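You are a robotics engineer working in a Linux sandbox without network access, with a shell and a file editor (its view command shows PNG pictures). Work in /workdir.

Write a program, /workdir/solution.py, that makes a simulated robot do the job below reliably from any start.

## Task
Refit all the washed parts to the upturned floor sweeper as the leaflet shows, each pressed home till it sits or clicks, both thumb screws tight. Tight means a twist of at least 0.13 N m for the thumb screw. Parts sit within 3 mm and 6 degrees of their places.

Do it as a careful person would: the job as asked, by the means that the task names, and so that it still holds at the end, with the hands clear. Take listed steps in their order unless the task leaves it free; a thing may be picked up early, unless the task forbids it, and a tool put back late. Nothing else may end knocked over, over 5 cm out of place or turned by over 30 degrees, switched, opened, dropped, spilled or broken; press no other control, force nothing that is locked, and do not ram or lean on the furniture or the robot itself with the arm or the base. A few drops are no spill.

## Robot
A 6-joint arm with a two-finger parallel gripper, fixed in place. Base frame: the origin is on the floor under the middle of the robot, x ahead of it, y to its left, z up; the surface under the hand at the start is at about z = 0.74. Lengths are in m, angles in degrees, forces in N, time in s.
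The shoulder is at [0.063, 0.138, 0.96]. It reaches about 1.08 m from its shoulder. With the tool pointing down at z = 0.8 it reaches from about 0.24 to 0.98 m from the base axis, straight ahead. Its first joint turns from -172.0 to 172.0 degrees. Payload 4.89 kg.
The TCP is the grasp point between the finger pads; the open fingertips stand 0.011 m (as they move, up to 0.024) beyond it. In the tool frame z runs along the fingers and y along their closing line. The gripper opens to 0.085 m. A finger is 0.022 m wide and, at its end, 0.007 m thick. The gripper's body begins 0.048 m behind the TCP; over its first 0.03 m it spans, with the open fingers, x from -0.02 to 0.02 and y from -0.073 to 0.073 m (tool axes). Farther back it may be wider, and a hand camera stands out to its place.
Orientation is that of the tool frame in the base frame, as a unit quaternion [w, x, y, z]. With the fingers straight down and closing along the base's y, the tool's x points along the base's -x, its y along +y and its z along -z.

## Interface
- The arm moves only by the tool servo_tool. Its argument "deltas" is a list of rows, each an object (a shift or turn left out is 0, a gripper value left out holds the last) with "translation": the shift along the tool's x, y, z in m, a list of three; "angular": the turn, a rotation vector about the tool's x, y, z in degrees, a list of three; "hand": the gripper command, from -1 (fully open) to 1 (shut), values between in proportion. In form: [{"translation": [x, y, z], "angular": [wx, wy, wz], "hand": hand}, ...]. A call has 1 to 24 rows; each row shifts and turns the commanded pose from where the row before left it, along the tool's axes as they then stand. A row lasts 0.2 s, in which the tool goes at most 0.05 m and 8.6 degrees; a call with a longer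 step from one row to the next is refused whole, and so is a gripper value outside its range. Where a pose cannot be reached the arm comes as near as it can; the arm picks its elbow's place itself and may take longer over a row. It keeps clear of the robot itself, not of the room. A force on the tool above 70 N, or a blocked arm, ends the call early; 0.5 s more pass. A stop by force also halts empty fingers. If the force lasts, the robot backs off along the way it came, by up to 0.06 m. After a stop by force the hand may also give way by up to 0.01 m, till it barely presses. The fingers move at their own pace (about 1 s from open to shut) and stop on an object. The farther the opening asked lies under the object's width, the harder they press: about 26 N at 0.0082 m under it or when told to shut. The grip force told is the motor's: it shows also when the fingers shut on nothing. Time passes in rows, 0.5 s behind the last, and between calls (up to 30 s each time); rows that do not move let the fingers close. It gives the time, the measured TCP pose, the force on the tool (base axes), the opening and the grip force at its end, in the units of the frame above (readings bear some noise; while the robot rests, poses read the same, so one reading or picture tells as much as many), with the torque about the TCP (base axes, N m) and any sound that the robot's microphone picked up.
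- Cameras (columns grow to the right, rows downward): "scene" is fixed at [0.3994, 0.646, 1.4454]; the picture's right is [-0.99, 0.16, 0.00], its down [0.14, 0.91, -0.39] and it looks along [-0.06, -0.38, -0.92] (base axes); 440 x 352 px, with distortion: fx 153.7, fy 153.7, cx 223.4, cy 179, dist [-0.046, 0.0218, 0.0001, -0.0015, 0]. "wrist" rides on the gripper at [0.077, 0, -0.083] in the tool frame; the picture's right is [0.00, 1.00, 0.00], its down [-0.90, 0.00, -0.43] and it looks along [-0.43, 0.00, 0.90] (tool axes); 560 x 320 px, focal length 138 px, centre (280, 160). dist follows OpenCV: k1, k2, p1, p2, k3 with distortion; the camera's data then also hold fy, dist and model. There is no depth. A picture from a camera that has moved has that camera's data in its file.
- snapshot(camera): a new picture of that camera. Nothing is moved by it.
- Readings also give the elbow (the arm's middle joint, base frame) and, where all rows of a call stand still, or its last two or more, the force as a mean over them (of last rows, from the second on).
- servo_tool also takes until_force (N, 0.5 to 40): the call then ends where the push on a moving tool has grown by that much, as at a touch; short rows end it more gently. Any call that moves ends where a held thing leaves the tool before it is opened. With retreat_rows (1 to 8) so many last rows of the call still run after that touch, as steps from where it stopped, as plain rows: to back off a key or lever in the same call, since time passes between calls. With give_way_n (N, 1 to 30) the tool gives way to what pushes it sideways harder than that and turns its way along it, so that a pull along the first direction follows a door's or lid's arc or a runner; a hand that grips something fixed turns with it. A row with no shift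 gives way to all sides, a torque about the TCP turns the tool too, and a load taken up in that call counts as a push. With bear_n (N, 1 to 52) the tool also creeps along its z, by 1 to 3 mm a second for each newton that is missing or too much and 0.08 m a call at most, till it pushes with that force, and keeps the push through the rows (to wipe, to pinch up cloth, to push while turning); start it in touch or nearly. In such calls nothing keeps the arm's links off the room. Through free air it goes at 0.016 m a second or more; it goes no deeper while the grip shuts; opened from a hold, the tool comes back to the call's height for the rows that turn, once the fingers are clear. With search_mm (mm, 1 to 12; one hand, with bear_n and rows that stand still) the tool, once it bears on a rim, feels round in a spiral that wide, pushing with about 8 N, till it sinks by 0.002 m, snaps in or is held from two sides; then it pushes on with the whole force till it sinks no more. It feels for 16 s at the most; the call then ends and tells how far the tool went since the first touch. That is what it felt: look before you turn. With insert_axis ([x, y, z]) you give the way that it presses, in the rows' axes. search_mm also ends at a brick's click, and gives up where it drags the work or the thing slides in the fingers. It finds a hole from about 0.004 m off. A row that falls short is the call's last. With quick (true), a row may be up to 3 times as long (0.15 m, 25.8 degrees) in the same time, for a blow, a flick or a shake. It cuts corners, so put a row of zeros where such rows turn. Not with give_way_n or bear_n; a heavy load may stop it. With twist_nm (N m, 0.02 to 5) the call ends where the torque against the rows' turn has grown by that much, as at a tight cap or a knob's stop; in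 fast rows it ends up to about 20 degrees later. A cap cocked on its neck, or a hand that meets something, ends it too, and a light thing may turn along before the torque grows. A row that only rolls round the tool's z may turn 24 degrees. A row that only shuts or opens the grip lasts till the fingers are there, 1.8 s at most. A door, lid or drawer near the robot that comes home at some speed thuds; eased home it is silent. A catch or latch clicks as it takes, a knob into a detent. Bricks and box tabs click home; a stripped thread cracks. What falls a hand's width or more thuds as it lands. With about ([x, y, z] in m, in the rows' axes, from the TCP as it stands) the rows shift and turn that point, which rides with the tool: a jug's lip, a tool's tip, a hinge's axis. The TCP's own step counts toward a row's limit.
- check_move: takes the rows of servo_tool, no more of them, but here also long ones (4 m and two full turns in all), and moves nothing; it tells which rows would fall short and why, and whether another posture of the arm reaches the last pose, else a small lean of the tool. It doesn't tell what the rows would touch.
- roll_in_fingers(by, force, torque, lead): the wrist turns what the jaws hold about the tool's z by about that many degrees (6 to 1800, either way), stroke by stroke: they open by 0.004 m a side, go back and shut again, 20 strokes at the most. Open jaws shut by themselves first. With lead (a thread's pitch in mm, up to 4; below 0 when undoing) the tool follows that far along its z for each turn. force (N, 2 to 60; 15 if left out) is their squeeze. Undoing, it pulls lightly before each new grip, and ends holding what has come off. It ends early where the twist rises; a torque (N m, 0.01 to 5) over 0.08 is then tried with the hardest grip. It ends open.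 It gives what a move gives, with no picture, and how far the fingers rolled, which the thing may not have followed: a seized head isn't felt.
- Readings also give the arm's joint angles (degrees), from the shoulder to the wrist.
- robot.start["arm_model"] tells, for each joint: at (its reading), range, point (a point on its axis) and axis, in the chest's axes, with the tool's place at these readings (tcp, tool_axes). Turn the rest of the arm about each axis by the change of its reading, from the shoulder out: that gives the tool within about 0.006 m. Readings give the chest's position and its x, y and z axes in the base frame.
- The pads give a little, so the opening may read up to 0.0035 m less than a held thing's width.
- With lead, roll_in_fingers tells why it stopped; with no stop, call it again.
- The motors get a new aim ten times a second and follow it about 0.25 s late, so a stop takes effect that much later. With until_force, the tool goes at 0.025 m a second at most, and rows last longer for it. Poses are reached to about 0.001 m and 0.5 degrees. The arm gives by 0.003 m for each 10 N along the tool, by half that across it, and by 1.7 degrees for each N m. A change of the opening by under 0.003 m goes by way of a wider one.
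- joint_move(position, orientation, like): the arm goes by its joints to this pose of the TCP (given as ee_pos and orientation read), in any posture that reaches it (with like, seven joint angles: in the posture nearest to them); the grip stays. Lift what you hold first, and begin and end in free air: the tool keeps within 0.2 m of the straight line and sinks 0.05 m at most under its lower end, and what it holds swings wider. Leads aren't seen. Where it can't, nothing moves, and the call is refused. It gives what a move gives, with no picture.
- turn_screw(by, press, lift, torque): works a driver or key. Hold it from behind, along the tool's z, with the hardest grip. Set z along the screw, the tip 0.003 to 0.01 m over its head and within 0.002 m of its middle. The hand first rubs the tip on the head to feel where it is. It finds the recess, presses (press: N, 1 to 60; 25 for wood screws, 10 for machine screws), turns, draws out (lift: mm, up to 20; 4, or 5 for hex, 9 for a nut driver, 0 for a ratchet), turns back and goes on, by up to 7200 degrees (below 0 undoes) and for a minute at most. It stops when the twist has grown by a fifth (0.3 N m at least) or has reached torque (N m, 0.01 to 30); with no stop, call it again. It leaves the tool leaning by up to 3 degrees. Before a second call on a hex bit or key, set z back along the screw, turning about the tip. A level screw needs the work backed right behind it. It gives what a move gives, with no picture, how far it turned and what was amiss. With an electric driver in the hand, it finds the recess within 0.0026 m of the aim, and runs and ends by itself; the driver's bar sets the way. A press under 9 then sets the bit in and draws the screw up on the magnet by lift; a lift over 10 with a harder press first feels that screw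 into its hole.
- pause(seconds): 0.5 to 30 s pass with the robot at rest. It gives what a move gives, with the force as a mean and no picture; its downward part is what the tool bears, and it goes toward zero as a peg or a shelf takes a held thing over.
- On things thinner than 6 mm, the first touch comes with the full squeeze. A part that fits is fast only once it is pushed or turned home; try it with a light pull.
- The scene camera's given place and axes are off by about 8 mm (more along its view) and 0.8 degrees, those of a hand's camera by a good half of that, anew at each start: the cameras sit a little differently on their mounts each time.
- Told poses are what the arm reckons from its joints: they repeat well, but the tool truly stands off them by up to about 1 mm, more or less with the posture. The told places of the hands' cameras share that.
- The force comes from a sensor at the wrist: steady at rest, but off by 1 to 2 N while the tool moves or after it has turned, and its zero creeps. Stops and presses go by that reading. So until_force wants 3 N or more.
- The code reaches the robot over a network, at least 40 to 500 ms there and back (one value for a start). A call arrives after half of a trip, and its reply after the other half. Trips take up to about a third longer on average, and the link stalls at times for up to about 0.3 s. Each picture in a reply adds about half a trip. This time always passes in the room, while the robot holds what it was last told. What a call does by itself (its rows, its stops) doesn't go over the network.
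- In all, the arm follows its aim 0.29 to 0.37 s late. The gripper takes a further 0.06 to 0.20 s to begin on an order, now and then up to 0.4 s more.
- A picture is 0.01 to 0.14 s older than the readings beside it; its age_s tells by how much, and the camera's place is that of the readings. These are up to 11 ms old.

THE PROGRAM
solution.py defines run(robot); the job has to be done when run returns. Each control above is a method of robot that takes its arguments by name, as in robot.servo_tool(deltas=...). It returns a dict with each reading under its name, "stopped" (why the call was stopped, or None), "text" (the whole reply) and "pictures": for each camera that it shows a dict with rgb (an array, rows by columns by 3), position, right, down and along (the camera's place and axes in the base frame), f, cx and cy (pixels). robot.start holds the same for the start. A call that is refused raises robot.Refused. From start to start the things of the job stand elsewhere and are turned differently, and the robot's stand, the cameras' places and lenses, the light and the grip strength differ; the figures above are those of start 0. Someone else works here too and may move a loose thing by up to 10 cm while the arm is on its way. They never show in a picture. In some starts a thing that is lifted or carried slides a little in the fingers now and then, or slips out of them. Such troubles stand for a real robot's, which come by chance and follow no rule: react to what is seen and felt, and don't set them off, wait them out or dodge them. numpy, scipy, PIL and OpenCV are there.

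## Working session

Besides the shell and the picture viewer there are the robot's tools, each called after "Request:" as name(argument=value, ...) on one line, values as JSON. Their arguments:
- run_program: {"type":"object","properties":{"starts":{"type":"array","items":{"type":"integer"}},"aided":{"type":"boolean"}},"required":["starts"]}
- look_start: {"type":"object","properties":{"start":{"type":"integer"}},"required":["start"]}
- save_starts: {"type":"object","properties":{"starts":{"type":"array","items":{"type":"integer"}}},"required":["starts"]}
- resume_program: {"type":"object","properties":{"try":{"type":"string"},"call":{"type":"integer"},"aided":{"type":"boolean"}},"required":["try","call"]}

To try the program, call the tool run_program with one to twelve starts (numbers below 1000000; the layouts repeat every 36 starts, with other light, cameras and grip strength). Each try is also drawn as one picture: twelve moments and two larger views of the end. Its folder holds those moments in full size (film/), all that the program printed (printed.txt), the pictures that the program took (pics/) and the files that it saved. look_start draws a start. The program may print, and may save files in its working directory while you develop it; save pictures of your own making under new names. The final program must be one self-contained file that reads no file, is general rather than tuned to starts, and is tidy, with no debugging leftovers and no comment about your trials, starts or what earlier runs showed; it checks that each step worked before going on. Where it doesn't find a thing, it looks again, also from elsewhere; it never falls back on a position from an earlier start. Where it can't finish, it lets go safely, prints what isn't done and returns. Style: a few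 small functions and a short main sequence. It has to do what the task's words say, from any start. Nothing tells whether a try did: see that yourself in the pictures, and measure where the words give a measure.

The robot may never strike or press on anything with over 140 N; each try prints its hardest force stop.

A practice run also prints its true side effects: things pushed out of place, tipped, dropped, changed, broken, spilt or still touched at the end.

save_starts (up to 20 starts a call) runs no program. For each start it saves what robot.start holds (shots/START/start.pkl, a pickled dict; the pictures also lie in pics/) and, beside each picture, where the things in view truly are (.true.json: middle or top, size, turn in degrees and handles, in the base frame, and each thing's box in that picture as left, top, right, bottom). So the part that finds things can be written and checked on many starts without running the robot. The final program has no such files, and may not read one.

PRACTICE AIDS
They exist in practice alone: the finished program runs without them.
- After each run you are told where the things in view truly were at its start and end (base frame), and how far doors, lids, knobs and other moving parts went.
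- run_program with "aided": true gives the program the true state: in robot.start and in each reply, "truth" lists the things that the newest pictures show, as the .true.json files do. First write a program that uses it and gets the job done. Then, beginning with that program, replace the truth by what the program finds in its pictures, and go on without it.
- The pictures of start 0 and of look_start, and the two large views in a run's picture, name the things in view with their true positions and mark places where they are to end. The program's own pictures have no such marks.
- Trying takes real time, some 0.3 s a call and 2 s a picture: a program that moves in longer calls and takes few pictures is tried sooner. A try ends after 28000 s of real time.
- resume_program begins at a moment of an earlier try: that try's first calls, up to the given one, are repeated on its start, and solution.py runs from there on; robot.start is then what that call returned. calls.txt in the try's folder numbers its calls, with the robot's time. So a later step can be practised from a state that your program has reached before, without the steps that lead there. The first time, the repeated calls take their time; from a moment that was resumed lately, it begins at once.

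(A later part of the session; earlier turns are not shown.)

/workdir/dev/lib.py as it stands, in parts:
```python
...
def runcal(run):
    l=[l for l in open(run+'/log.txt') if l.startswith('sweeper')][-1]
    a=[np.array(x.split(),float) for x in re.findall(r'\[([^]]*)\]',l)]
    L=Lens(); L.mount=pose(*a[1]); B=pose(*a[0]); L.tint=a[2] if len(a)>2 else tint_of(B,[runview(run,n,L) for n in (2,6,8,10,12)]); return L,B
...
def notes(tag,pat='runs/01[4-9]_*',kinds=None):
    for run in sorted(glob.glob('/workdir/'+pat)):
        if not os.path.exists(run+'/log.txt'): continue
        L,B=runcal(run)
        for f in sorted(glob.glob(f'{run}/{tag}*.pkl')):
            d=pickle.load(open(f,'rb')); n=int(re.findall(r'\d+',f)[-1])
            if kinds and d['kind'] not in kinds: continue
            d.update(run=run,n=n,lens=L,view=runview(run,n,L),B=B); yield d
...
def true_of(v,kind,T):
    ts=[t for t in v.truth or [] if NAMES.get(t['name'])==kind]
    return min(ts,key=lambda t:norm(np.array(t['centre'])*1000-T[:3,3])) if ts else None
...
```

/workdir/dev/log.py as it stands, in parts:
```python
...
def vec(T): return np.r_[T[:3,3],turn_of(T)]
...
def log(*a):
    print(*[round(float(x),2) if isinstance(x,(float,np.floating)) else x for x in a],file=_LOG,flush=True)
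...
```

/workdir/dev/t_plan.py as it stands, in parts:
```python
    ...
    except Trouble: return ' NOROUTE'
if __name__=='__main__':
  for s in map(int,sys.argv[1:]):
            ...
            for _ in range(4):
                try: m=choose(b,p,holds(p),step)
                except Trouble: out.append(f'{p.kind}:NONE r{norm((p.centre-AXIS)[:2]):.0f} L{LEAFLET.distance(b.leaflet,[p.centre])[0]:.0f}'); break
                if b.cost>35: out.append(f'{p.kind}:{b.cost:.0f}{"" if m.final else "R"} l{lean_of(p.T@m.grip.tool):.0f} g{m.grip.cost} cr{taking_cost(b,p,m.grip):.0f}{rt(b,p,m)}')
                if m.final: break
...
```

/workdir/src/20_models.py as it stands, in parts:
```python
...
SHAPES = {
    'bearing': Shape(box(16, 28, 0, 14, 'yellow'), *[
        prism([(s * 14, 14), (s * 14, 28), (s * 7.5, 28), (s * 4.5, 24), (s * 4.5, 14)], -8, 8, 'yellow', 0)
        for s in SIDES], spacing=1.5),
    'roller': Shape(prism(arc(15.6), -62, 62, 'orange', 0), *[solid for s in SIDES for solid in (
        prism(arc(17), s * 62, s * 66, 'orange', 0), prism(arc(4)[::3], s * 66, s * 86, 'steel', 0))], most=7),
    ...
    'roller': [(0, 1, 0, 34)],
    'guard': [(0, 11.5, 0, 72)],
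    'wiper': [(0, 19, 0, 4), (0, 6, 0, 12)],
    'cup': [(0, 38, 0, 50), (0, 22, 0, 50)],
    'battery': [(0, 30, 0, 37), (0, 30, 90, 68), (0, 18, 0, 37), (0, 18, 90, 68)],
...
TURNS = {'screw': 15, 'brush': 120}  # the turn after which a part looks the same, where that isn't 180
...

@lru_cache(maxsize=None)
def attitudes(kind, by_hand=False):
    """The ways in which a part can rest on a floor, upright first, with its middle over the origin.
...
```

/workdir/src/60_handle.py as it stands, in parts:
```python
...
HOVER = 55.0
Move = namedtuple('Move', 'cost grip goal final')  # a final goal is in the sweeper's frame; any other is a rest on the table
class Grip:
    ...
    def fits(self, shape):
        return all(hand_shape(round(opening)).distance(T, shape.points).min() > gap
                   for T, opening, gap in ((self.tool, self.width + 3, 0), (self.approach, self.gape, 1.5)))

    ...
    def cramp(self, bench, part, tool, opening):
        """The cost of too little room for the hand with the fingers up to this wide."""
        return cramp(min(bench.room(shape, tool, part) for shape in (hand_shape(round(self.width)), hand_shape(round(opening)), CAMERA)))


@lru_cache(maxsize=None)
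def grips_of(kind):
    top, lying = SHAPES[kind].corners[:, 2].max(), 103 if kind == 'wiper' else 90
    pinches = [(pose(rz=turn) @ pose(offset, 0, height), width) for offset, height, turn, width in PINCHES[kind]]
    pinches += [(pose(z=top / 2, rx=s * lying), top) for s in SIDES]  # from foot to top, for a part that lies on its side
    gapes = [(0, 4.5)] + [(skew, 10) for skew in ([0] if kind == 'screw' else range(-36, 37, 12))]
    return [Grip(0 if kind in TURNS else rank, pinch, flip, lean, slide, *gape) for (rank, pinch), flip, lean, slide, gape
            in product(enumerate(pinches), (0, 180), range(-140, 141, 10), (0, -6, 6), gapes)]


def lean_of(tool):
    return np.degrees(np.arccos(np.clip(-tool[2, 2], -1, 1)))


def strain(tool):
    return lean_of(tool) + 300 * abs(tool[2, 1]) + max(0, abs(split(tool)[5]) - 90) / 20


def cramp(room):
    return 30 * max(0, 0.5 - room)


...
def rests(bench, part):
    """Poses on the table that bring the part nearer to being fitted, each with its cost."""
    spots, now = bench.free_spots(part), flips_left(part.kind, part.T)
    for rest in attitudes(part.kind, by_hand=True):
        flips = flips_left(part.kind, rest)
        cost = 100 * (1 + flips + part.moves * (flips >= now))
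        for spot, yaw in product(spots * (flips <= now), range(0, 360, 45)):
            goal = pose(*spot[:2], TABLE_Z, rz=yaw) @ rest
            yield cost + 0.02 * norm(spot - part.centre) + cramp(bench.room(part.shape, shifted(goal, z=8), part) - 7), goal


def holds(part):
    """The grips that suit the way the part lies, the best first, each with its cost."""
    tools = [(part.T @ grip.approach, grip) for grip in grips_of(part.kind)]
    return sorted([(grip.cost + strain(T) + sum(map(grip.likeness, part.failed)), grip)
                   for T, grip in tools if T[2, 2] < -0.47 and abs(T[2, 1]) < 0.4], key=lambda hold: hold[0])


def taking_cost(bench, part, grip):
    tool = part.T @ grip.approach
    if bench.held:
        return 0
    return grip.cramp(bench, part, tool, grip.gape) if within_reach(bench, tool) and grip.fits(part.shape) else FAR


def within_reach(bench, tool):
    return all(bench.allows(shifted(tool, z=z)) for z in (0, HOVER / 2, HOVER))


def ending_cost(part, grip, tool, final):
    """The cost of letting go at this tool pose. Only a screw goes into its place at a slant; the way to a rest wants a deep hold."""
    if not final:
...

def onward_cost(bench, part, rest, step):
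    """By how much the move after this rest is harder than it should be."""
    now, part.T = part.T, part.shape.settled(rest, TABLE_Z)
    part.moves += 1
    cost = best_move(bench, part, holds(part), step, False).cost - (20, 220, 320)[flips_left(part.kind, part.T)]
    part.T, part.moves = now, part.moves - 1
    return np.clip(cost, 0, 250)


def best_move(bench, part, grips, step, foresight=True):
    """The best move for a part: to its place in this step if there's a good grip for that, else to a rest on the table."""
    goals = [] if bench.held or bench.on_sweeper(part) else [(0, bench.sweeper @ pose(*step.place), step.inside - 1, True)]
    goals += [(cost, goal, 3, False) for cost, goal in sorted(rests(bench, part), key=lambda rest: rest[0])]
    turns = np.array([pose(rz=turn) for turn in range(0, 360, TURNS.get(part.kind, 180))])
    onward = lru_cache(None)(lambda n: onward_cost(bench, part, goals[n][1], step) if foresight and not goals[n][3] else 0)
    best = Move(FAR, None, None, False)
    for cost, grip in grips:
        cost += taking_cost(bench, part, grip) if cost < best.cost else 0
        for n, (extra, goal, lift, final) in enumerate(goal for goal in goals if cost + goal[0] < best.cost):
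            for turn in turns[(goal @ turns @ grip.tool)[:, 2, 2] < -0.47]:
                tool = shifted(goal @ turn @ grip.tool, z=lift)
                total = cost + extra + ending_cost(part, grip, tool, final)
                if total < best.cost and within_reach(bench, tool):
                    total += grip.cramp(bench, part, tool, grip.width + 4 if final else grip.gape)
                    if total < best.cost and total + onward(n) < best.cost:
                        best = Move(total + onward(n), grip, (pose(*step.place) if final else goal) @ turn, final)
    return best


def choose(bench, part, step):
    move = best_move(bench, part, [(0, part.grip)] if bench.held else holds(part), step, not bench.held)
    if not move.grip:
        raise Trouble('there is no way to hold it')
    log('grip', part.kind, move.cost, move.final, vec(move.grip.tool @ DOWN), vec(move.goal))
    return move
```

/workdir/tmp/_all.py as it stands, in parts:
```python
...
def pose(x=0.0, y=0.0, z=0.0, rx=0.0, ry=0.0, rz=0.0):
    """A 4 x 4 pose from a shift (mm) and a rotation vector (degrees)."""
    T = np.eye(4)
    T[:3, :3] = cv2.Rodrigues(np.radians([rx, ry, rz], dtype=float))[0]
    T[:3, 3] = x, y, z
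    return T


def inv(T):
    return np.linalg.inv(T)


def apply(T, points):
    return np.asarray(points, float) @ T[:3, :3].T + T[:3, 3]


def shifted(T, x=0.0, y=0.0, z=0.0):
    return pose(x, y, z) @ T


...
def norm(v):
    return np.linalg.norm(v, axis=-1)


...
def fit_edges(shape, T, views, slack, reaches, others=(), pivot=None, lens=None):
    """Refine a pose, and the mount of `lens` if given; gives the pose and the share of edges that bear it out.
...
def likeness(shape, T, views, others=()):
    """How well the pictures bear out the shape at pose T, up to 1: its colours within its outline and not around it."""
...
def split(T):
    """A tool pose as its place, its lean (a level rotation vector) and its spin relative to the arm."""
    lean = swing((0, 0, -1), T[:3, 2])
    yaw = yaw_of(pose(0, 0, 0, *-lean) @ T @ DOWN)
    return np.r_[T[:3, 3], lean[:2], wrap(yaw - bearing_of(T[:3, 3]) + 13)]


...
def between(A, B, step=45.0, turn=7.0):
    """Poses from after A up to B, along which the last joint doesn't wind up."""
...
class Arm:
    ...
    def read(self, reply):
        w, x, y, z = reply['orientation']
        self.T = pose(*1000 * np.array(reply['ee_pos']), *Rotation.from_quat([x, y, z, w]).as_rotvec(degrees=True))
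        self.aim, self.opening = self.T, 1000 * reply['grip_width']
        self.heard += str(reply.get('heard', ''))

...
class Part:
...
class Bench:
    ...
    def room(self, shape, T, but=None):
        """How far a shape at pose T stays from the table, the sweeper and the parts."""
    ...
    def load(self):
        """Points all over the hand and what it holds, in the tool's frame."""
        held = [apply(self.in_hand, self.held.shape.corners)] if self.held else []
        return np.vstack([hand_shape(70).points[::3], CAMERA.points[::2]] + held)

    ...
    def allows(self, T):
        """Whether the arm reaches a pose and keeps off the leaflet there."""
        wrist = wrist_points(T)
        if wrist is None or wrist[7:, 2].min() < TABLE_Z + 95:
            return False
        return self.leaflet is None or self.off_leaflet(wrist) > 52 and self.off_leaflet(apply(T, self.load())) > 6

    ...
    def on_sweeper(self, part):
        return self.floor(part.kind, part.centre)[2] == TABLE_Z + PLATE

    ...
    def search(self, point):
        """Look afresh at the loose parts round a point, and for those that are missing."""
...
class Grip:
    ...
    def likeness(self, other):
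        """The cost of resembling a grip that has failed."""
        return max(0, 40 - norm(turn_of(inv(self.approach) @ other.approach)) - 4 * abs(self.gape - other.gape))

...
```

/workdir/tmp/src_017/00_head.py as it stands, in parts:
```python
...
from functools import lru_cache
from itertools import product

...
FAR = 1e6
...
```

```bash
cd /workdir && python3 - <<'E'
from dev.sub import *
sub('20_models.py',"'guard': [(0, 11.5, 0, 72)],","'guard': [(0, 11.5, 0, 72), (40, 11.5, 0, 72), (-40, 11.5, 0, 72)],")
sub('20_models.py',"(0, 22, 0, 50)],","(0, 22, 0, 50), (0, 10, 0, 50)],")
sub('60_handle.py',"range(-140, 141, 10)","range(-180, 180, 10)")
s=open('dev/t_plan.py').read().replace("choose(b,p,holds(p),","choose(b,p,").replace('b.cost','m.cost'); open('dev/t_plan.py','w').write(s)
E
./py -m cProfile -s cumtime dev/t_right.py 0 0 guard x cup x bearing | head -48 | cut -c1-150
```

```text
guard 180/h26 >180/h26 (379 w72 l0,0 cr0,0) >68/h180 (392 w72 l60,52 cr0,0) final 0 169s
cup 180/h44 >90/h110 (304 w50 l50,40 cr0,0) >0/h44 (201 w50 l60,30 cr0,0) final 0 39s
cup 90/h50 >90/h50 (311 w44 l0,0 cr0,0) >90/h110 (320 w44 l30,60 cr0,0) >0/h44 (233 w50 l40,50 cr0,0) final 0 48s
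bearing 180/h28 >90/h28 (296 w16 l50,40 cr0,0) >0/h28 (196 w16 l50,40 cr0,0) final 0 96s
bearing 90/h28 >0/h28 (196 w16 l40,50 cr0,0) final 0 16s
bearing 90/h16 >0/h28 (199 w28 l40,50 cr0,0) final 0 16s
         205025641 function calls (205009104 primitive calls) in 385.502 seconds

   Ordered by: cumulative time

   ncalls  tottime  percall  cumtime  percall filename:lineno(function)
    511/1    0.008    0.000  385.504  385.504 {built-in method builtins.exec}
        1    0.002    0.002  385.504  385.504 t_right.py:1(<module>)
       17    0.027    0.002  384.074   22.593 _all.py:1099(choose)
    69/17    5.841    0.085  373.712   21.983 _all.py:1079(best_move)
    81503    0.581    0.000  311.859    0.004 _all.py:1052(taking_cost)
   185/58    0.000    0.000  278.483    4.801 _all.py:1084(<lambda>)
       52    0.081    0.002  278.483    5.355 _all.py:1070(onward_cost)
   148866    0.321    0.000  214.522    0.001 {built-in method builtins.all}
    86143    0.209    0.000  168.515    0.002 _all.py:1059(within_reach)
   305135    0.505    0.000  168.108    0.001 _all.py:1060(<genexpr>)
   218992    1.647    0.000  160.339    0.001 _all.py:786(allows)
   944455   32.789    0.000  139.643    0.000 _all.py:150(distance)
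   100308    3.730    0.000  121.179    0.001 _all.py:768(room)
    32556    0.178    0.000  117.385    0.004 _all.py:1001(cramp)
    74543    0.201    0.000  117.010    0.002 {built-in method builtins.min}
   130224    0.257    0.000  116.809    0.001 _all.py:1003(<genexpr>)
   218992   13.573    0.000  111.514    0.001 _all.py:651(wrist_points)
   375038    5.770    0.000   62.759    0.000 _all.py:631(split)
   944455   60.434    0.000   60.434    0.000 {method 'reduceat' of 'numpy.ufunc' objects}
   798279   15.732    0.000   52.144    0.000 numeric.py:1556(cross)
   100308    1.147    0.000   49.319    0.000 _all.py:763(aloft)
    62685    0.290    0.000   46.602    0.001 _all.py:993(fits)
   167038    0.511    0.000   46.190    0.000 _all.py:994(<genexpr>)
   398940    5.405    0.000   41.192    0.000 _all.py:782(off_leaflet)
  3912353    4.656    0.000   35.933    0.000 _all.py:73(norm)
   375191    3.911    0.000   35.740    0.000 _all.py:55(swing)
  2395365    8.790    0.000   32.424    0.000 numeric.py:1482(moveaxis)
  3912353   18.192    0.000   30.645    0.000 _linalg.py:2623(norm)
   171206    0.526    0.000   30.514    0.000 _all.py:1020(strain)
  1398691    1.722    0.000   30.503    0.000 _all.py:43(inv)
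  1398691   13.306    0.000   28.522    0.000 _linalg.py:557(inv)
  6482428   27.859    0.000   27.859    0.000 {method 'reduce' of 'numpy.ufunc' objects}
       69    1.426    0.021   27.608    0.400 _all.py:1045(holds)
   774028   16.648    0.000   22.823    0.000 _index_tricks_impl.py:344(__getitem__)
   815344   11.594    0.000   20.918    0.000 function_base.py:26(linspace)
  1752126    1.413    0.000   20.602    0.000 {method 'min' of 'numpy.ndarray' objects}
  4791038   12.667    0.000   19.699    0.000 numeric.py:1420(normalize_axis_tuple)
```

```bash
cd /workdir && python3 - <<'E'
from dev.sub import *
sub('60_handle.py',"cost = 100 * (1 + flips + part.moves * (flips >= now))","cost = 100 + 160 * flips + 100 * part.moves * (flips >= now)")
sub('60_handle.py',"(20, 220, 320)","(20, 230, 390)")
sub('60_handle.py',"np.clip(-tool[2, 2], -1, 1)","np.clip(-tool[..., 2, 2], -1, 1)")
sub('60_handle.py',"""    return lean_of(tool) + 300 * abs(tool[2, 1]) + max(0, abs(split(tool)[5]) - 90) / 20
""","""    return lean_of(tool) + 300 * abs(tool[..., 2, 1]) + FAR * ((tool[..., 2, 2] > -0.47) | (abs(tool[..., 2, 1]) > 0.4))
""")
between('60_handle.py',"def holds(","def onward_cost",'''def holds(part):
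    """The grips that suit the way the part lies, the best first, each with its cost."""
    tools = [(part.T @ grip.approach, grip) for grip in grips_of(part.kind)]
    return sorted([(grip.cost + strain(T) + twist(T) + sum(map(grip.likeness, part.failed)), grip)
                   for T, grip in tools if strain(T) < FAR], key=lambda hold: hold[0])


def twist(tool):
    return max(0, abs(split(tool)[5]) - 90) / 20


def ending_costs(part, grip, ends, final):
    """The costs of letting go of the part at these poses. Only a screw goes into its place at a slant; a rest wants a deep hold."""
    tools = ends @ grip.tool
    askew = (grip.skew != 0) | (lean_of(tools) > (42 if part.kind == 'screw' else 12))
    shallow = norm((grip.tool @ grip.pads)[:3, 3] - part.shape.middle)
    return strain(tools) + np.where(final, strain(tools) + 10 * grip.rank + FAR * askew, min(2 * shallow, 40))


''')
between('60_handle.py',"def best_move(","def choose",'''def best_move(bench, part, grips, step, foresight=True):
    """The best move for a part: to its place in this step if there's a good grip for that, else to a rest on the table."""
    goals = [] if bench.held or bench.on_sweeper(part) else [
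        (0, bench.sweeper @ pose(*step.place, rz=turn)) for turn in range(0, 360, TURNS.get(part.kind, 180))]
    extras, ends = map(np.array, zip(*goals, *rests(bench, part)))
    final = np.arange(len(ends)) < len(goals)
    unforeseen, best = ~final & foresight, Move(FAR, None, None, False)
    for cost, grip in grips:
        costs = cost + ending_costs(part, grip, ends, final)
        if min(costs + extras) < best.cost:
            costs += grip.reach(bench, part, part.T @ grip.approach, grip.gape) if not bench.held and grip.fits(part.shape) else FAR * (not bench.held)
        for n in np.flatnonzero(costs + extras < best.cost)[np.argsort((costs + extras)[costs + extras < best.cost])]:
            tool = shifted(ends[n] @ grip.tool, z=step.inside - 1 if final[n] else 3)
            if costs[n] + extras[n] < best.cost:
                costs[n] += twist(tool) + grip.reach(bench, part, tool, grip.width + 4 if final[n] else grip.gape)
            if costs[n] + extras[n] < best.cost and unforeseen[n]:
                extras[n], unforeseen[n] = extras[n] + onward_cost(bench, part, ends[n], step), False
            if costs[n] + extras[n] < best.cost:
                best = Move(costs[n] + extras[n], grip, inv(bench.sweeper) @ ends[n] if final[n] else ends[n], final[n])
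    return best


''')
sub('60_handle.py',"""            costs += grip.reach(bench, part, part.T @ grip.approach, grip.gape) if not bench.held and grip.fits(part.shape) else FAR * (not bench.held)
        for n in np.flatnonzero(costs + extras < best.cost)[np.argsort((costs + extras)[costs + extras < best.cost])]:
            tool = shifted(ends[n] @ grip.tool, z=step.inside - 1 if final[n] else 3)
            if costs[n] + extras[n] < best.cost:
                costs[n] += twist(tool) + grip.reach(bench, part, tool, grip.width + 4 if final[n] else grip.gape)
""","""            costs += grip.reach(bench, part, part.T @ grip.approach, grip.gape) if grip.fits(part.shape) else FAR
        for n in takewhile(lambda n: costs[n] + extras[n] < best.cost, np.argsort(costs + extras)):
            tool = shifted(ends[n] @ grip.tool, z=step.inside - 1 if final[n] else 3)
            costs[n] += twist(tool) + grip.reach(bench, part, tool, grip.width + 4 if final[n] else grip.gape)
""")
sub('60_handle.py',"        if min(costs + extras) < best.cost:","        if (costs + extras).min() < best.cost and not bench.held:")
sub('60_handle.py',"""CAMERA)))

""","""CAMERA)))

    def reach(self, bench, part, tool, opening):
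        \"\"\"The cost of coming down to this tool pose.\"\"\"
        allowed = all(bench.allows(shifted(tool, z=z)) for z in (0, HOVER / 2, HOVER))
        return self.cramp(bench, part, tool, opening) if allowed else FAR

""")
sub('60_handle.py',"""            yield cost + 0.02 * norm(spot - part.centre) + cramp(bench.room(part.shape, shifted(goal, z=8), part) - 7), goal
""","""            total = cost + 0.02 * norm(spot - part.centre) + cramp(bench.room(part.shape, shifted(goal, z=8), part) - 7)
            yield from [(total, goal @ turn) for turn in symmetries(part.kind)[:None if flips else 1]]
""")
sub('60_handle.py',"""    goals = [] if bench.held or bench.on_sweeper(part) else [
        (0, bench.sweeper @ pose(*step.place, rz=turn)) for turn in range(0, 360, TURNS.get(part.kind, 180))]
""","""    place = bench.sweeper @ pose(*step.place)
    goals = [] if bench.held or bench.on_sweeper(part) else [(0, place @ turn) for turn in symmetries(part.kind)]
""")
sub('20_models.py',"@lru_cache(maxsize=None)\ndef attitudes","""def symmetries(kind):
    return [pose(rz=turn) for turn in range(0, 360, TURNS.get(kind, 180))]


@lru_cache(maxsize=None)\ndef attitudes""")
sub('00_head.py',"import product","import product, takewhile")
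s=open('dev/t_plan.py').read().replace("taking_cost(b,p,m.grip)","m.grip.cramp(b,p,p.T@m.grip.approach,m.grip.gape)"); open('dev/t_plan.py','w').write(s)
E
./two dev/t_right.py 1
```

```text
Still running in the background as job /tmp/bash_jobs.1000/ac7916661a49 (pid 5976).
```

```bash
cd /workdir && cat tmp/s0.txt tmp/s1.txt
```

```text
bearing 180/h28 >90/h28 (356 w16 l50,40 cr0,0) >0/h28 (196 w16 l50,40 cr0,0) final 0 10s
bearing 90/h28 >0/h28 (196 w16 l40,50 cr0,0) final 0 4s
bearing 90/h16 >0/h28 (217 w28 l30,60 cr0,0) final 0 2s
wiper 180/h26 >97/h118 (354 w12 l50,33 cr0,0) >0/h26 (213 w12 l37,60 cr0,0) final 0 6s
wiper 103/h14 >97/h118 (472 w26 l30,59 cr74,0) >0/h26 (211 w12 l37,60 cr0,0) final 0 24s
battery 180/h37 >90/h37 (351 w68 l40,50 cr0,0) >0/h37 (191 w68 l40,50 cr0,0) final 0 6s
battery 90/h37 >0/h37 (191 w68 l40,50 cr0,0) final 0 3s
battery 90/h68 >90/h68 (261 w37 l0,0 cr0,0) >0/h37 (192 w37 l40,50 cr0,0) final 0 5s
lid 180/h13 >180/h13 (433 w50 l0,0 cr0,0) >68/h105 (386 w50 l60,52 cr1,0) final 0 10s
guard 180/h26 >180/h26 (449 w72 l0,0 cr0,0) >68/h180 (412 w72 l60,52 cr0,0) final 0 18s
cup 180/h44 >90/h110 (364 w50 l50,40 cr0,0) >0/h44 (201 w50 l60,30 cr0,0) final 0 8s
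cup 90/h50 >90/h110 (368 w44 l30,60 cr0,0) >0/h44 (231 w50 l40,50 cr0,0) final 0 6s
filter 180/h35 >90/h42 (352 w49 l30,60 cr0,0) >0/h35 (192 w49 l40,50 cr0,0) final 0 7s
filter 90/h42 >90/h42 (262 w49 l0,0 cr0,0) >0/h35 (192 w49 l50,40 cr0,0) final 0 7s
filter 90/h49 >0/h35 (194 w42 l30,60 cr0,0) final 0 2s
filter 127/h45 >90/h42 (299 w49 l7,30 cr0,0) >0/h35 (194 w49 l50,40 cr0,0) final 0 5s
filter 139/h46 >90/h49 (311 w42 l19,30 cr0,0) >0/h35 (192 w42 l60,30 cr0,0) final 0 7s
cover 180/h15 >180/h15 (491 w45 l0,0 cr0,0) >68/h139 (459 w45 l60,52 cr0,0) final 0 49s
caster 112/h37 >112/h37 (268 w30 l2,2 cr0,0) >0/h42 (195 w30 l30,60 cr0,0) final 0 4s
caster 90/h30 >0/h42 (195 w30 l30,60 cr0,0) final 0 3s
brush 180/h22 >68/h51 (387 w24 l60,52 cr0,0) final 76 12s
```

```bash
cd /workdir && kill -- -$(cat /tmp/bash_jobs.1000/ac7916661a49/pid); python3 - <<'E'
from dev.sub import *
sub('60_handle.py',"""            total = cost + 0.02 * norm(spot - part.centre) + cramp(bench.room(part.shape, shifted(goal, z=8), part) - 7)
            yield from [(total, goal @ turn) for turn in symmetries(part.kind)[:None if flips else 1]]
""","""            yield cost + 0.02 * norm(spot - part.centre) + cramp(bench.room(part.shape, shifted(goal, z=8), part) - 7), goal
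""")
between('20_models.py',"def symmetries","@lru_cache(maxsize=None)\ndef attitudes","")
sub('60_handle.py',"""    return lean_of(tool) + 300 * abs(tool[..., 2, 1]) + FAR * ((tool[..., 2, 2] > -0.47) | (abs(tool[..., 2, 1]) > 0.4))
""","""    lean, roll = lean_of(tool), abs(tool[..., 2, 1])
    return np.maximum(lean, 2 * lean - 50) + 300 * roll + FAR * ((lean > 62) | (roll > 0.4))
""")
between('60_handle.py',"def best_move(","def choose",'''def best_move(bench, part, grips, step, foresight=True):
    """The best move for a part: to its place in this step if there's a good grip for that, else to a rest on the table."""
    places = [] if bench.held or bench.on_sweeper(part) else [(0, bench.sweeper @ pose(*step.place))]
    turns = [pose(rz=turn) for turn in range(0, 360, TURNS.get(part.kind, 180))]
    extras, ends, goals = map(np.array, zip(*[
        (extra, goal @ turn, n) for n, (extra, goal) in enumerate([*places, *rests(bench, part)]) for turn in turns]))
    final = goals < len(places)
    unforeseen, best = ~final & foresight, Move(FAR, None, None, False)
    for cost, grip in grips:
        costs = cost + ending_costs(part, grip, ends, final) if cost + extras.min() < best.cost else FAR
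        if (costs + extras).min() < best.cost and not bench.held:
            costs += grip.reach(bench, part, part.T @ grip.approach, grip.gape) if grip.fits(part.shape) else FAR
        for n in takewhile(lambda n: costs[n] + extras[n] < best.cost, np.argsort(costs + extras)):
            tool = shifted(ends[n] @ grip.tool, z=step.inside - 1 if final[n] else 3)
            costs[n] += twist(tool) + grip.reach(bench, part, tool, grip.width + 4 if final[n] else grip.gape)
            if costs[n] + extras[n] < best.cost and unforeseen[n]:
                extras[goals == goals[n]] += onward_cost(bench, part, ends[n], step)
                unforeseen[goals == goals[n]] = False
            if costs[n] + extras[n] < best.cost:
                best = Move(costs[n] + extras[n], grip, inv(bench.sweeper) @ ends[n] if final[n] else ends[n], final[n])
    return best


''')
sub('60_handle.py',"""    for cost, grip in grips:
        costs = cost + ending_costs(part, grip, ends, final) if cost + extras.min() < best.cost else FAR
""","""    for cost, grip in takewhile(lambda hold: hold[0] + extras.min() < best.cost, grips):
        costs = cost + ending_costs(part, grip, ends, final)
""")
sub('60_handle.py',"""        for n in takewhile(lambda n: costs[n] + extras[n] < best.cost, np.argsort(costs + extras)):
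""","""        hopeful = np.argsort(costs + extras)[:np.sum(costs + extras < best.cost)]
        for n in (n for n in hopeful if costs[n] + extras[n] < best.cost):
""")
E
timeout 250 ./two dev/t_right.py 1 screw screw; (timeout 280 ./py dev/t_plan.py 1 3 7 8 9 11 12 > tmp/p0.txt 2>&1 & timeout 280 ./py dev/t_plan.py 14 19 23 24 28 29 30 35 > tmp/p1.txt 2>&1; wait; cat tmp/p0.txt tmp/p1.txt | cut -c1-250)
```

```text
screw 180/h32 >90/h24 (426 w24 l60,30 cr55,0) final 136 128s
screw 90/h24 final 137 1s
screw 65/h26 final 95 2s
screw 180/h32 >90/h24 (426 w24 l60,30 cr55,0) final 136 129s
screw 90/h24 final 137 1s
screw 65/h26 final 95 2s
1 16s 0.67 [ 27. 251.   6.] bearing:201R l40 g6 cr0
3 6s 0.66 [  7. 207.  -9.] battery:242R l30 g72 cr0
7 5s 0.66 [-11. 221. -12.] screw:90 l30 g0 cr0
8 12s 0.59 [ 33. 205.  -6.] bearing:56 l10 g6 cr0, screw:196R l40 g0 cr0
9 5s 0.66 [ -2. 191.  -2.] 
11 186s 0.70 [-88. 223. -12.] screw:429R l60 g6 cr55, screw:136 l60 g6 cr0
12 6s 0.52 [-61. 224.  -3.] battery:242R l30 g72 cr0, wheel:145R l20 g0 cr0
14 13s 0.62 [-18. 191.  -3.] bearing:129R l10 g0 cr0
19 5s 0.68 [-29. 212. -12.] bearing:156R l10 g24 cr0
23 9s 0.55 [-59. 173.  -9.] bearing:128R l10 g0 cr0, brush:219R l30 g0 cr39
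24 8s 0.57 [-32. 169.  -2.] bearing:187R l40 g0 cr0, brush:159R l20 g0 cr0
28 8s 0.67 [ 17. 250.   6.] bearing:211R l40 g0 cr0, wheel:144R l20 g0 cr0, brush:159R l20 g0 cr0
29 7s 0.69 [-20. 237. -18.] brush:219R l30 g0 cr39
30 8s 0.63 [ 11. 221.   5.] screw:137 l60 g6 cr0, brush:166R l20 g6 cr0
35 7s 0.69 [-18. 194.   1.] brush:296R l40 g24 cr71
```

```bash
cd /workdir && cat > dev/t_slide.py <<'E'
from dev.lib import *
n=0
def firsts(pat):
  for d in notes('aim',pat):
    if 'pads' not in d: continue
    L=open(d['run']+'/log.txt').read(); pre=L[:L.index(f"#{d['n']} snap")]
    if pre.rfind('\nslid')>pre.rfind('\ngrip'): continue
    k=d['kind']; t=true_of(d['view'],k,d['T'])
    if not t: continue
    c=SHAPES[k].corners; mid=(c.min(0)+c.max(0))/2
    e=apply(inv(d['pads']),np.array(t['centre'])*1000)-apply(inv(d['pads'])@d['T'],mid)
    if k=='brush': e=err(Part(k,d['T']),[t])[0]*(0,0,-1)
    d.update(e=e,tilt=t['tilt'],slid=re.search(r'slid (\[.*?\])',L[len(pre):])[1],pick=re.findall(r'recheck.*TRUE (.*)',pre)[-1:] ); yield d
if __name__=='__main__':
  for d in firsts(sys.argv[1]):
    n+=1
    if norm(d['e'])>1.9 or 2<d['tilt']<40: print(d['run'][-11:],d['n'],d['kind'],d['e'].round(1),'tilt',d['tilt'],d['slid'],*d['pick'])
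  print(n)
E
./py dev/t_slide.py 'runs/01[567]_*' | tr -s ' '
```

```text
/015_start1 112 roller [ 1.5 0.5 -3.5] tilt 5 [-1.01 -0.1 -0. -0. 0. 0.12]
/015_start1 157 roller [-0.4 0.3 -1.9] tilt 2 [ 0.16 -0.04 0. -0. -0. -0.1 ]
015_start11 65 bearing [ 0.2 -0.6 -0. ] tilt 4 [-0.68 0.14 0.12 -0. 0. -0. ]
015_start11 85 roller [-3.3 -0.2 -4.6] tilt 3 [ 4.28 0.05 -0. 0. 0. -0.08]
015_start11 296 screw [-0.1 -0.2 -1.2] tilt 4 [-0.03 0.06 0.06 -0. 0. -0. ]
015_start11 393 screw [-4.9 -2.4 -3.3] tilt 33 [ 1.18 -8.93 0.94 -16.09 -2.12 -0. ]
015_start12 111 roller [-1.1 0.4 -0.4] tilt 24 [ 0.51 0.14 0. 0. 0. -0.16]
015_start12 168 cup [-2.8 0.5 -0.3] tilt 0 [ 2.12 0.29 0. 0. -0. -0.17]
015_start12 198 battery [ 0.1 -0.5 2.2] tilt 3 [-1.06 0.51 -0. -0. 0. -0.07]
015_start16 84 roller [ 0.4 -0.4 -3.8] tilt 3 [ 0.16 -0.09 0. -0. 0. 0.09]
015_start16 380 wheel [0.7 0.9 3.5] tilt 0 [-0.22 -0.32 -3.18 -3.34 -0.01 0.09]
015_start18 108 roller [-0.3 -0.7 -5. ] tilt 0 [-2.34 -0.01 0. -0. -0. 0. ]
015_start18 185 battery [ 0.8 -0.1 0.5] tilt 3 [ 0.07 0.5 -0. 0. 0. 0.07]
015_start18 367 screw [ 0.6 -0.7 -1.6] tilt 8 [-0.01 -0.02 -0.01 0. -0. 0. ]
015_start18 407 wheel [ 3. -0.6 -3.4] tilt 3 [ 0.37 1.12 -0. 0. -0. -0.18]
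/015_start3 149 roller [ 0.9 -0.3 1.4] tilt 30 [-0.09 0.11 -0. 0. -0. -0.11]
/015_start3 325 cover [-0.5 -0. 2.1] tilt 0 [-0.27 -0.01 -0. -0. 0. -0.04]
/015_start3 415 wheel [ 2. 0.6 -0.5] tilt 0 [-0.16 -1.56 -0. -0. 0. 0.07]
/015_start3 451 wheel [ 2.5 0.4 -0.6] tilt 0 [ 0.2 0.27 -0. -0. -0. 0.09]
/015_start5 103 guard [-0.8 -0.1 3. ] tilt 0 [ 0.18 0.16 -0. 0. -0. -0.1 ]
/015_start5 163 battery [ 0.8 -0.4 0.5] tilt 5 [-0.06 -0.15 -0. -0. 0. 0.01]
/015_start5 183 filter [-3.3 -0.5 3.7] tilt 13 [ 0.04 -3.9 0. 0. 0. 0.03]
/015_start5 246 filter [-1.9 1.3 6.1] tilt 12 [-0.03 0.37 0. -0. 0. -0.05]
/015_start8 161 battery [-0.4 -0.2 4.1] tilt 1 [ 2. -0.16 -0. 0. 0. 0. ]
/015_start8 196 filter [-3.1 -0. -0.1] tilt 0 [ 0. 3.69 0. 0. -0. 0.03]
/015_start8 232 lid [ 1.6 0.2 -1. ] tilt 2 [-3.42 0.25 -0. 0. 0. -0.12]
/015_start8 252 cover [-0. -0.1 4.5] tilt 0 [ 0.23 0.23 -4.06 0. -0.58 -0.18]
/015_start8 272 screw [-1.4 -0.4 -1.9] tilt 5 [-0.01 -0. -0.01 0. 0. -0. ]
/015_start8 323 caster [ 4. 0.1 -2.9] tilt 17 [-0.08 -3.95 0. 0. 0. -0.01]
016_start31 82 roller [0.4 0. 0.8] tilt 4 [0.28 0.14 0. 0. 0. 0.2 ] [ 0.2 -1.4 -0.2] yaw 0.1 tilt 0 foot -57
/016_start5 85 roller [ 1.9 -0.1 0.6] tilt 96 [-2.45 -0.17 -0. -0. 0. 0.19] [-0.9 1.2 0.1] yaw -0.1 tilt 96 foot -64
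017_start23 300 screw [-1.9 -0.1 0.3] tilt 1 [ 0.11 0.25 0. 0. -0. -0. ] [ 0.3 2. 16. ] yaw 34.5 tilt 0 foot -62
017_start24 193 filter [1.8 0.7 0.3] tilt 0 [ 0.02 1.88 -0. -0. 0. 0.02] [-1.7 2.2 17. ] yaw -7.8 tilt 0 foot -62
017_start24 213 filter [-3.1 0.1 0.2] tilt 0 [ 0.05 -2.94 0. -0. -0. -0.05] [ 2.2 -3.3 17. ] yaw 3.3 tilt 0 foot -62
/017_start5 180 filter [-2.3 -0. 0.3] tilt 0 [ 0.08 -1.3 0. -0. -0. -0.03] [-2.7 -1.5 17. ] yaw -6.1 tilt 0 foot -62
/017_start5 357 wheel [0.1 0.2 2.6] tilt 0 [ 0.14 -0.27 -3.01 -1.74 0. -0.06] [ 0.6 0.4 29. ] yaw 0.6 tilt 0 foot -62
/017_start7 126 wiper [ 2.2 -0.2 -0.5] tilt 0 [-0.52 0.27 0. 0. 0. -0.22] [ 0.4 1.4 13. ] yaw 0.3 tilt 0 foot -62
/017_start7 162 battery [1.9 0.1 0.5] tilt 0 [-0.76 0.45 -0. -0. -0. -0.05] [-2.1 1. 18. ] yaw 0.1 tilt 0 foot -62
/017_start7 280 screw [2.3 1. 2.8] tilt 0 [ 0.47 -3.69 -2.15 -0. 0. -0. ] [-2.2 0.7 16. ] yaw -40.3 tilt 0 foot -62
/017_start7 336 wheel [ 0.9 1.2 -1.3] tilt 0 [ 0.07 -0.45 -0. 0. 0. -0.03] [ 1.5 0.7 29. ] yaw -0.5 tilt 0 foot -62
/017_start7 354 wheel [ 0.6 2. -0.1] tilt 0 [ 0. -1.18 -0. 0. 0. 0. ] [ 1.2 0.4 29. ] yaw 0.1 tilt 0 foot -62
/017_start8 86 roller [0.8 0.1 2.5] tilt 60 [-1.06 0.18 -0. 0. 0. -0.24] [-0.8 0.4 0.1] yaw 0.5 tilt 60 foot -68
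236
```

```bash
cd /workdir && cat > dev/t_hand.py <<'E'
from dev.t_slide import *
from collections import defaultdict
H=[(pose(), (1.5, 0.3, 0.05))]+[(pose(x), (2, 0.3, 0.05)) for x in (-6,-3,3,6)]+[(pose(z=z),(.7,.3,2)) for z in (3,6)]
out=[]
for i,d in enumerate(firsts('runs/01[67]_*')):
    if i%2!=int(sys.argv[1]) or norm(d['e'])>1.6 or d['tilt']>2 and d['kind']!='roller': continue
    v=d['view']; k=d['kind']; sh=SHAPES[k]; T=d['T']; pads=d['pads']; rows=[]
    for pert in (pose(),pose(3),pose(-3),pose(z=-3.5)):
        r=[]
        for h,sl in H:
            P,s=fit_edges(sh,pads@h@pert@inv(pads)@T,[v],(*sl,.05,.05,.3),(4,3,2,1.5),pivot=pads)
            r.append((*(vec(inv(pads)@P@inv(T)@pads)[:3]-d['e']*(.6,0,0))[[0,2]],s,likeness(sh,P,[v])))
        rows.append(r)
    out.append((k,d['run'][-7:],d['n'],np.array(rows)))
pickle.dump(out,open(f'tmp/hand{sys.argv[1]}.pkl','wb'))
E
cat > dev/t_hand2.py <<'E'
import pickle,numpy as np
np.set_printoptions(precision=1,suppress=True,linewidth=200)
D=sum([pickle.load(open(f'/workdir/tmp/hand{i}.pkl','rb')) for i in (0,1)],[]); A=np.array([d[3] for d in D]); K=np.array([d[0] for d in D])
def ev(score,detail=False):
    j=score.argmax(2); E=np.take_along_axis(A,j[...,None,None],2)[:,:,0,:2]
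    print('mean x',abs(E[...,0]).mean(0),'x>1.7',(abs(E[...,0])>1.7).sum(0),'z>2',(abs(E[...,1])>2).sum(0),len(E))
    if detail:
        for k in dict.fromkeys(K): e=E[K==k]; print('  ',k,len(e),'bias',e[:,0,0].mean().round(1),'x',abs(e[...,0]).mean(0),(abs(e[...,0])>1.7).sum(0),'z',(abs(e[...,1])>2).sum(0),'share %.2f like %.2f'%tuple(A[K==k][:,0,0,2:].mean(0)))
s,l=A[...,2],A[...,3]
for zo in (0,.7,.8,.9): print(zo,end=' '); ev((s+.1)*np.array([1,.9,.9,.9,.9,zo,zo]),zo==.8)
for w in (1,2,4):
  for zo in (.05,.1,.15): print(w,zo,end=' '); ev(s+w*l-np.array([0,.06,.04,.04,.06,zo,zo]),(w,zo)==(2,.1))
E
time ./two dev/t_hand.py; python3 dev/t_hand2.py
```

```text
0 mean x [0.7 0.9 0.9 1.8] x>1.7 [12 17 15 51] z>2 [  0   0   0 113] 113
0.7 mean x [0.7 0.9 0.9 1.2] x>1.7 [11 17 18 32] z>2 [ 5  0  4 84] 113
0.8 mean x [0.6 0.9 1.1 0.9] x>1.7 [ 5 18 27 19] z>2 [16  1 16 68] 113
   bearing 23 bias -0.3 x [0.5 0.6 1.1 0.9] [0 1 6 3] z [ 1  0  6 15] share 0.41 like 0.75
   guard 11 bias 0.1 x [0.4 0.7 0.5 0.4] [0 1 0 0] z [2 1 0 2] share 0.27 like 0.09
   roller 9 bias 0.2 x [0.5 0.6 0.6 0.7] [0 0 0 0] z [0 0 0 9] share 0.43 like 0.61
   wiper 8 bias 0.4 x [0.5 1.2 1.1 0.8] [0 2 1 1] z [0 0 0 8] share 0.32 like 0.48
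   battery 6 bias 0.3 x [0.5 0.6 0.4 1.7] [0 0 0 3] z [0 0 0 3] share 0.56 like 0.79
   filter 9 bias 0.2 x [0.5 0.5 0.5 1.1] [0 0 0 3] z [0 0 0 4] share 0.67 like 0.66
   screw 12 bias 0.6 x [0.6 2.  2.2 0.8] [ 2  8 10  2] z [ 8  0  4 10] share 0.17 like 0.43
   wheel 11 bias -0.3 x [0.7 0.7 1.5 0.5] [1 2 5 0] z [4 0 3 6] share 0.40 like 0.76
   brush 14 bias 0.2 x [1.  1.5 1.8 1.6] [2 3 5 7] z [0 0 3 8] share 0.38 like 0.68
   cover 7 bias 0.1 x [0.3 0.6 0.4 0.3] [0 0 0 0] z [1 0 0 2] share 0.53 like 0.22
   cup 1 bias 0.0 x [0.  0.1 0.1 0.1] [0 0 0 0] z [0 0 0 0] share 0.50 like 0.58
   lid 1 bias -0.1 x [0.1 2.1 0.5 0.1] [0 1 0 0] z [0 0 0 0] share 0.58 like 0.61
   caster 1 bias -0.7 x [0.7 0.5 0.8 1. ] [0 0 0 0] z [0 0 0 1] share 0.44 like 0.59
0.9 mean x [0.6 1.  1.3 0.6] x>1.7 [ 3 21 37  7] z>2 [27  2 28 48] 113
1 0.05 mean x [0.6 0.8 1.2 0.5] x>1.7 [ 2 16 33  5] z>2 [28  0 26 45] 113
1 0.1 mean x [0.6 0.8 1.  0.7] x>1.7 [ 6 15 26 12] z>2 [14  0 14 59] 113
1 0.15 mean x [0.7 0.8 0.9 1. ] x>1.7 [ 9 15 20 23] z>2 [ 8  0  8 73] 113
2 0.05 mean x [0.6 0.9 1.2 0.5] x>1.7 [ 5 17 32  4] z>2 [27  0 25 46] 113
2 0.1 mean x [0.6 0.8 1.1 0.7] x>1.7 [ 7 15 29  9] z>2 [12  0 18 53] 113
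   bearing 23 bias -0.2 x [0.5 0.6 1.4 0.6] [0 0 9 1] z [1 0 9 7] share 0.41 like 0.75
   guard 11 bias -0.3 x [0.6 0.7 0.6 0.4] [1 1 1 0] z [2 0 0 2] share 0.27 like 0.09
   roller 9 bias 0.3 x [0.5 0.6 0.6 0.7] [0 0 0 0] z [0 0 0 9] share 0.43 like 0.61
   wiper 8 bias 0.4 x [0.5 0.9 1.1 0.8] [0 1 1 1] z [0 0 0 8] share 0.32 like 0.48
   battery 6 bias 0.3 x [0.7 0.6 0.5 1.2] [0 0 0 2] z [0 0 0 2] share 0.56 like 0.79
   filter 9 bias 0.2 x [0.6 0.6 0.5 0.7] [0 0 0 1] z [0 0 0 1] share 0.67 like 0.66
   screw 12 bias 1.0 x [1.  2.1 2.2 0.9] [ 4  9 11  2] z [6 0 3 9] share 0.17 like 0.43
   wheel 11 bias 0.0 x [0.5 0.5 0.6 0.5] [0 1 1 0] z [2 0 1 7] share 0.40 like 0.76
   brush 14 bias 0.7 x [0.7 1.  1.6 0.3] [1 2 5 1] z [0 0 4 3] share 0.38 like 0.68
   cover 7 bias 0.1 x [0.3 0.5 0.4 0.3] [0 0 0 0] z [1 0 0 3] share 0.53 like 0.22
   cup 1 bias 0.0 x [0.  0.1 0.1 0.1] [0 0 0 0] z [0 0 0 0] share 0.50 like 0.58
   lid 1 bias 6.1 x [6.1 6.1 0.5 6.5] [1 1 0 1] z [0 0 0 1] share 0.58 like 0.61
   caster 1 bias -0.7 x [0.7 0.5 2.5 1. ] [0 0 1 0] z [0 0 1 1] share 0.44 like 0.59
2 0.15 mean x [0.7 0.8 1.  0.9] x>1.7 [10 15 22 19] z>2 [ 8  0 10 67] 113
4 0.05 mean x [0.6 1.  1.3 0.6] x>1.7 [ 4 18 38  5] z>2 [29  0 29 47] 113
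4 0.1 mean x [0.7 0.9 1.1 0.7] x>1.7 [ 7 17 30  9] z>2 [17  0 18 52] 113
4 0.15 mean x [0.7 0.9 1.1 0.8] x>1.7 [10 17 26 13] z>2 [ 8  0 13 59] 113
real	0m32.481s
user	1m3.513s
sys	0m0.514s
```

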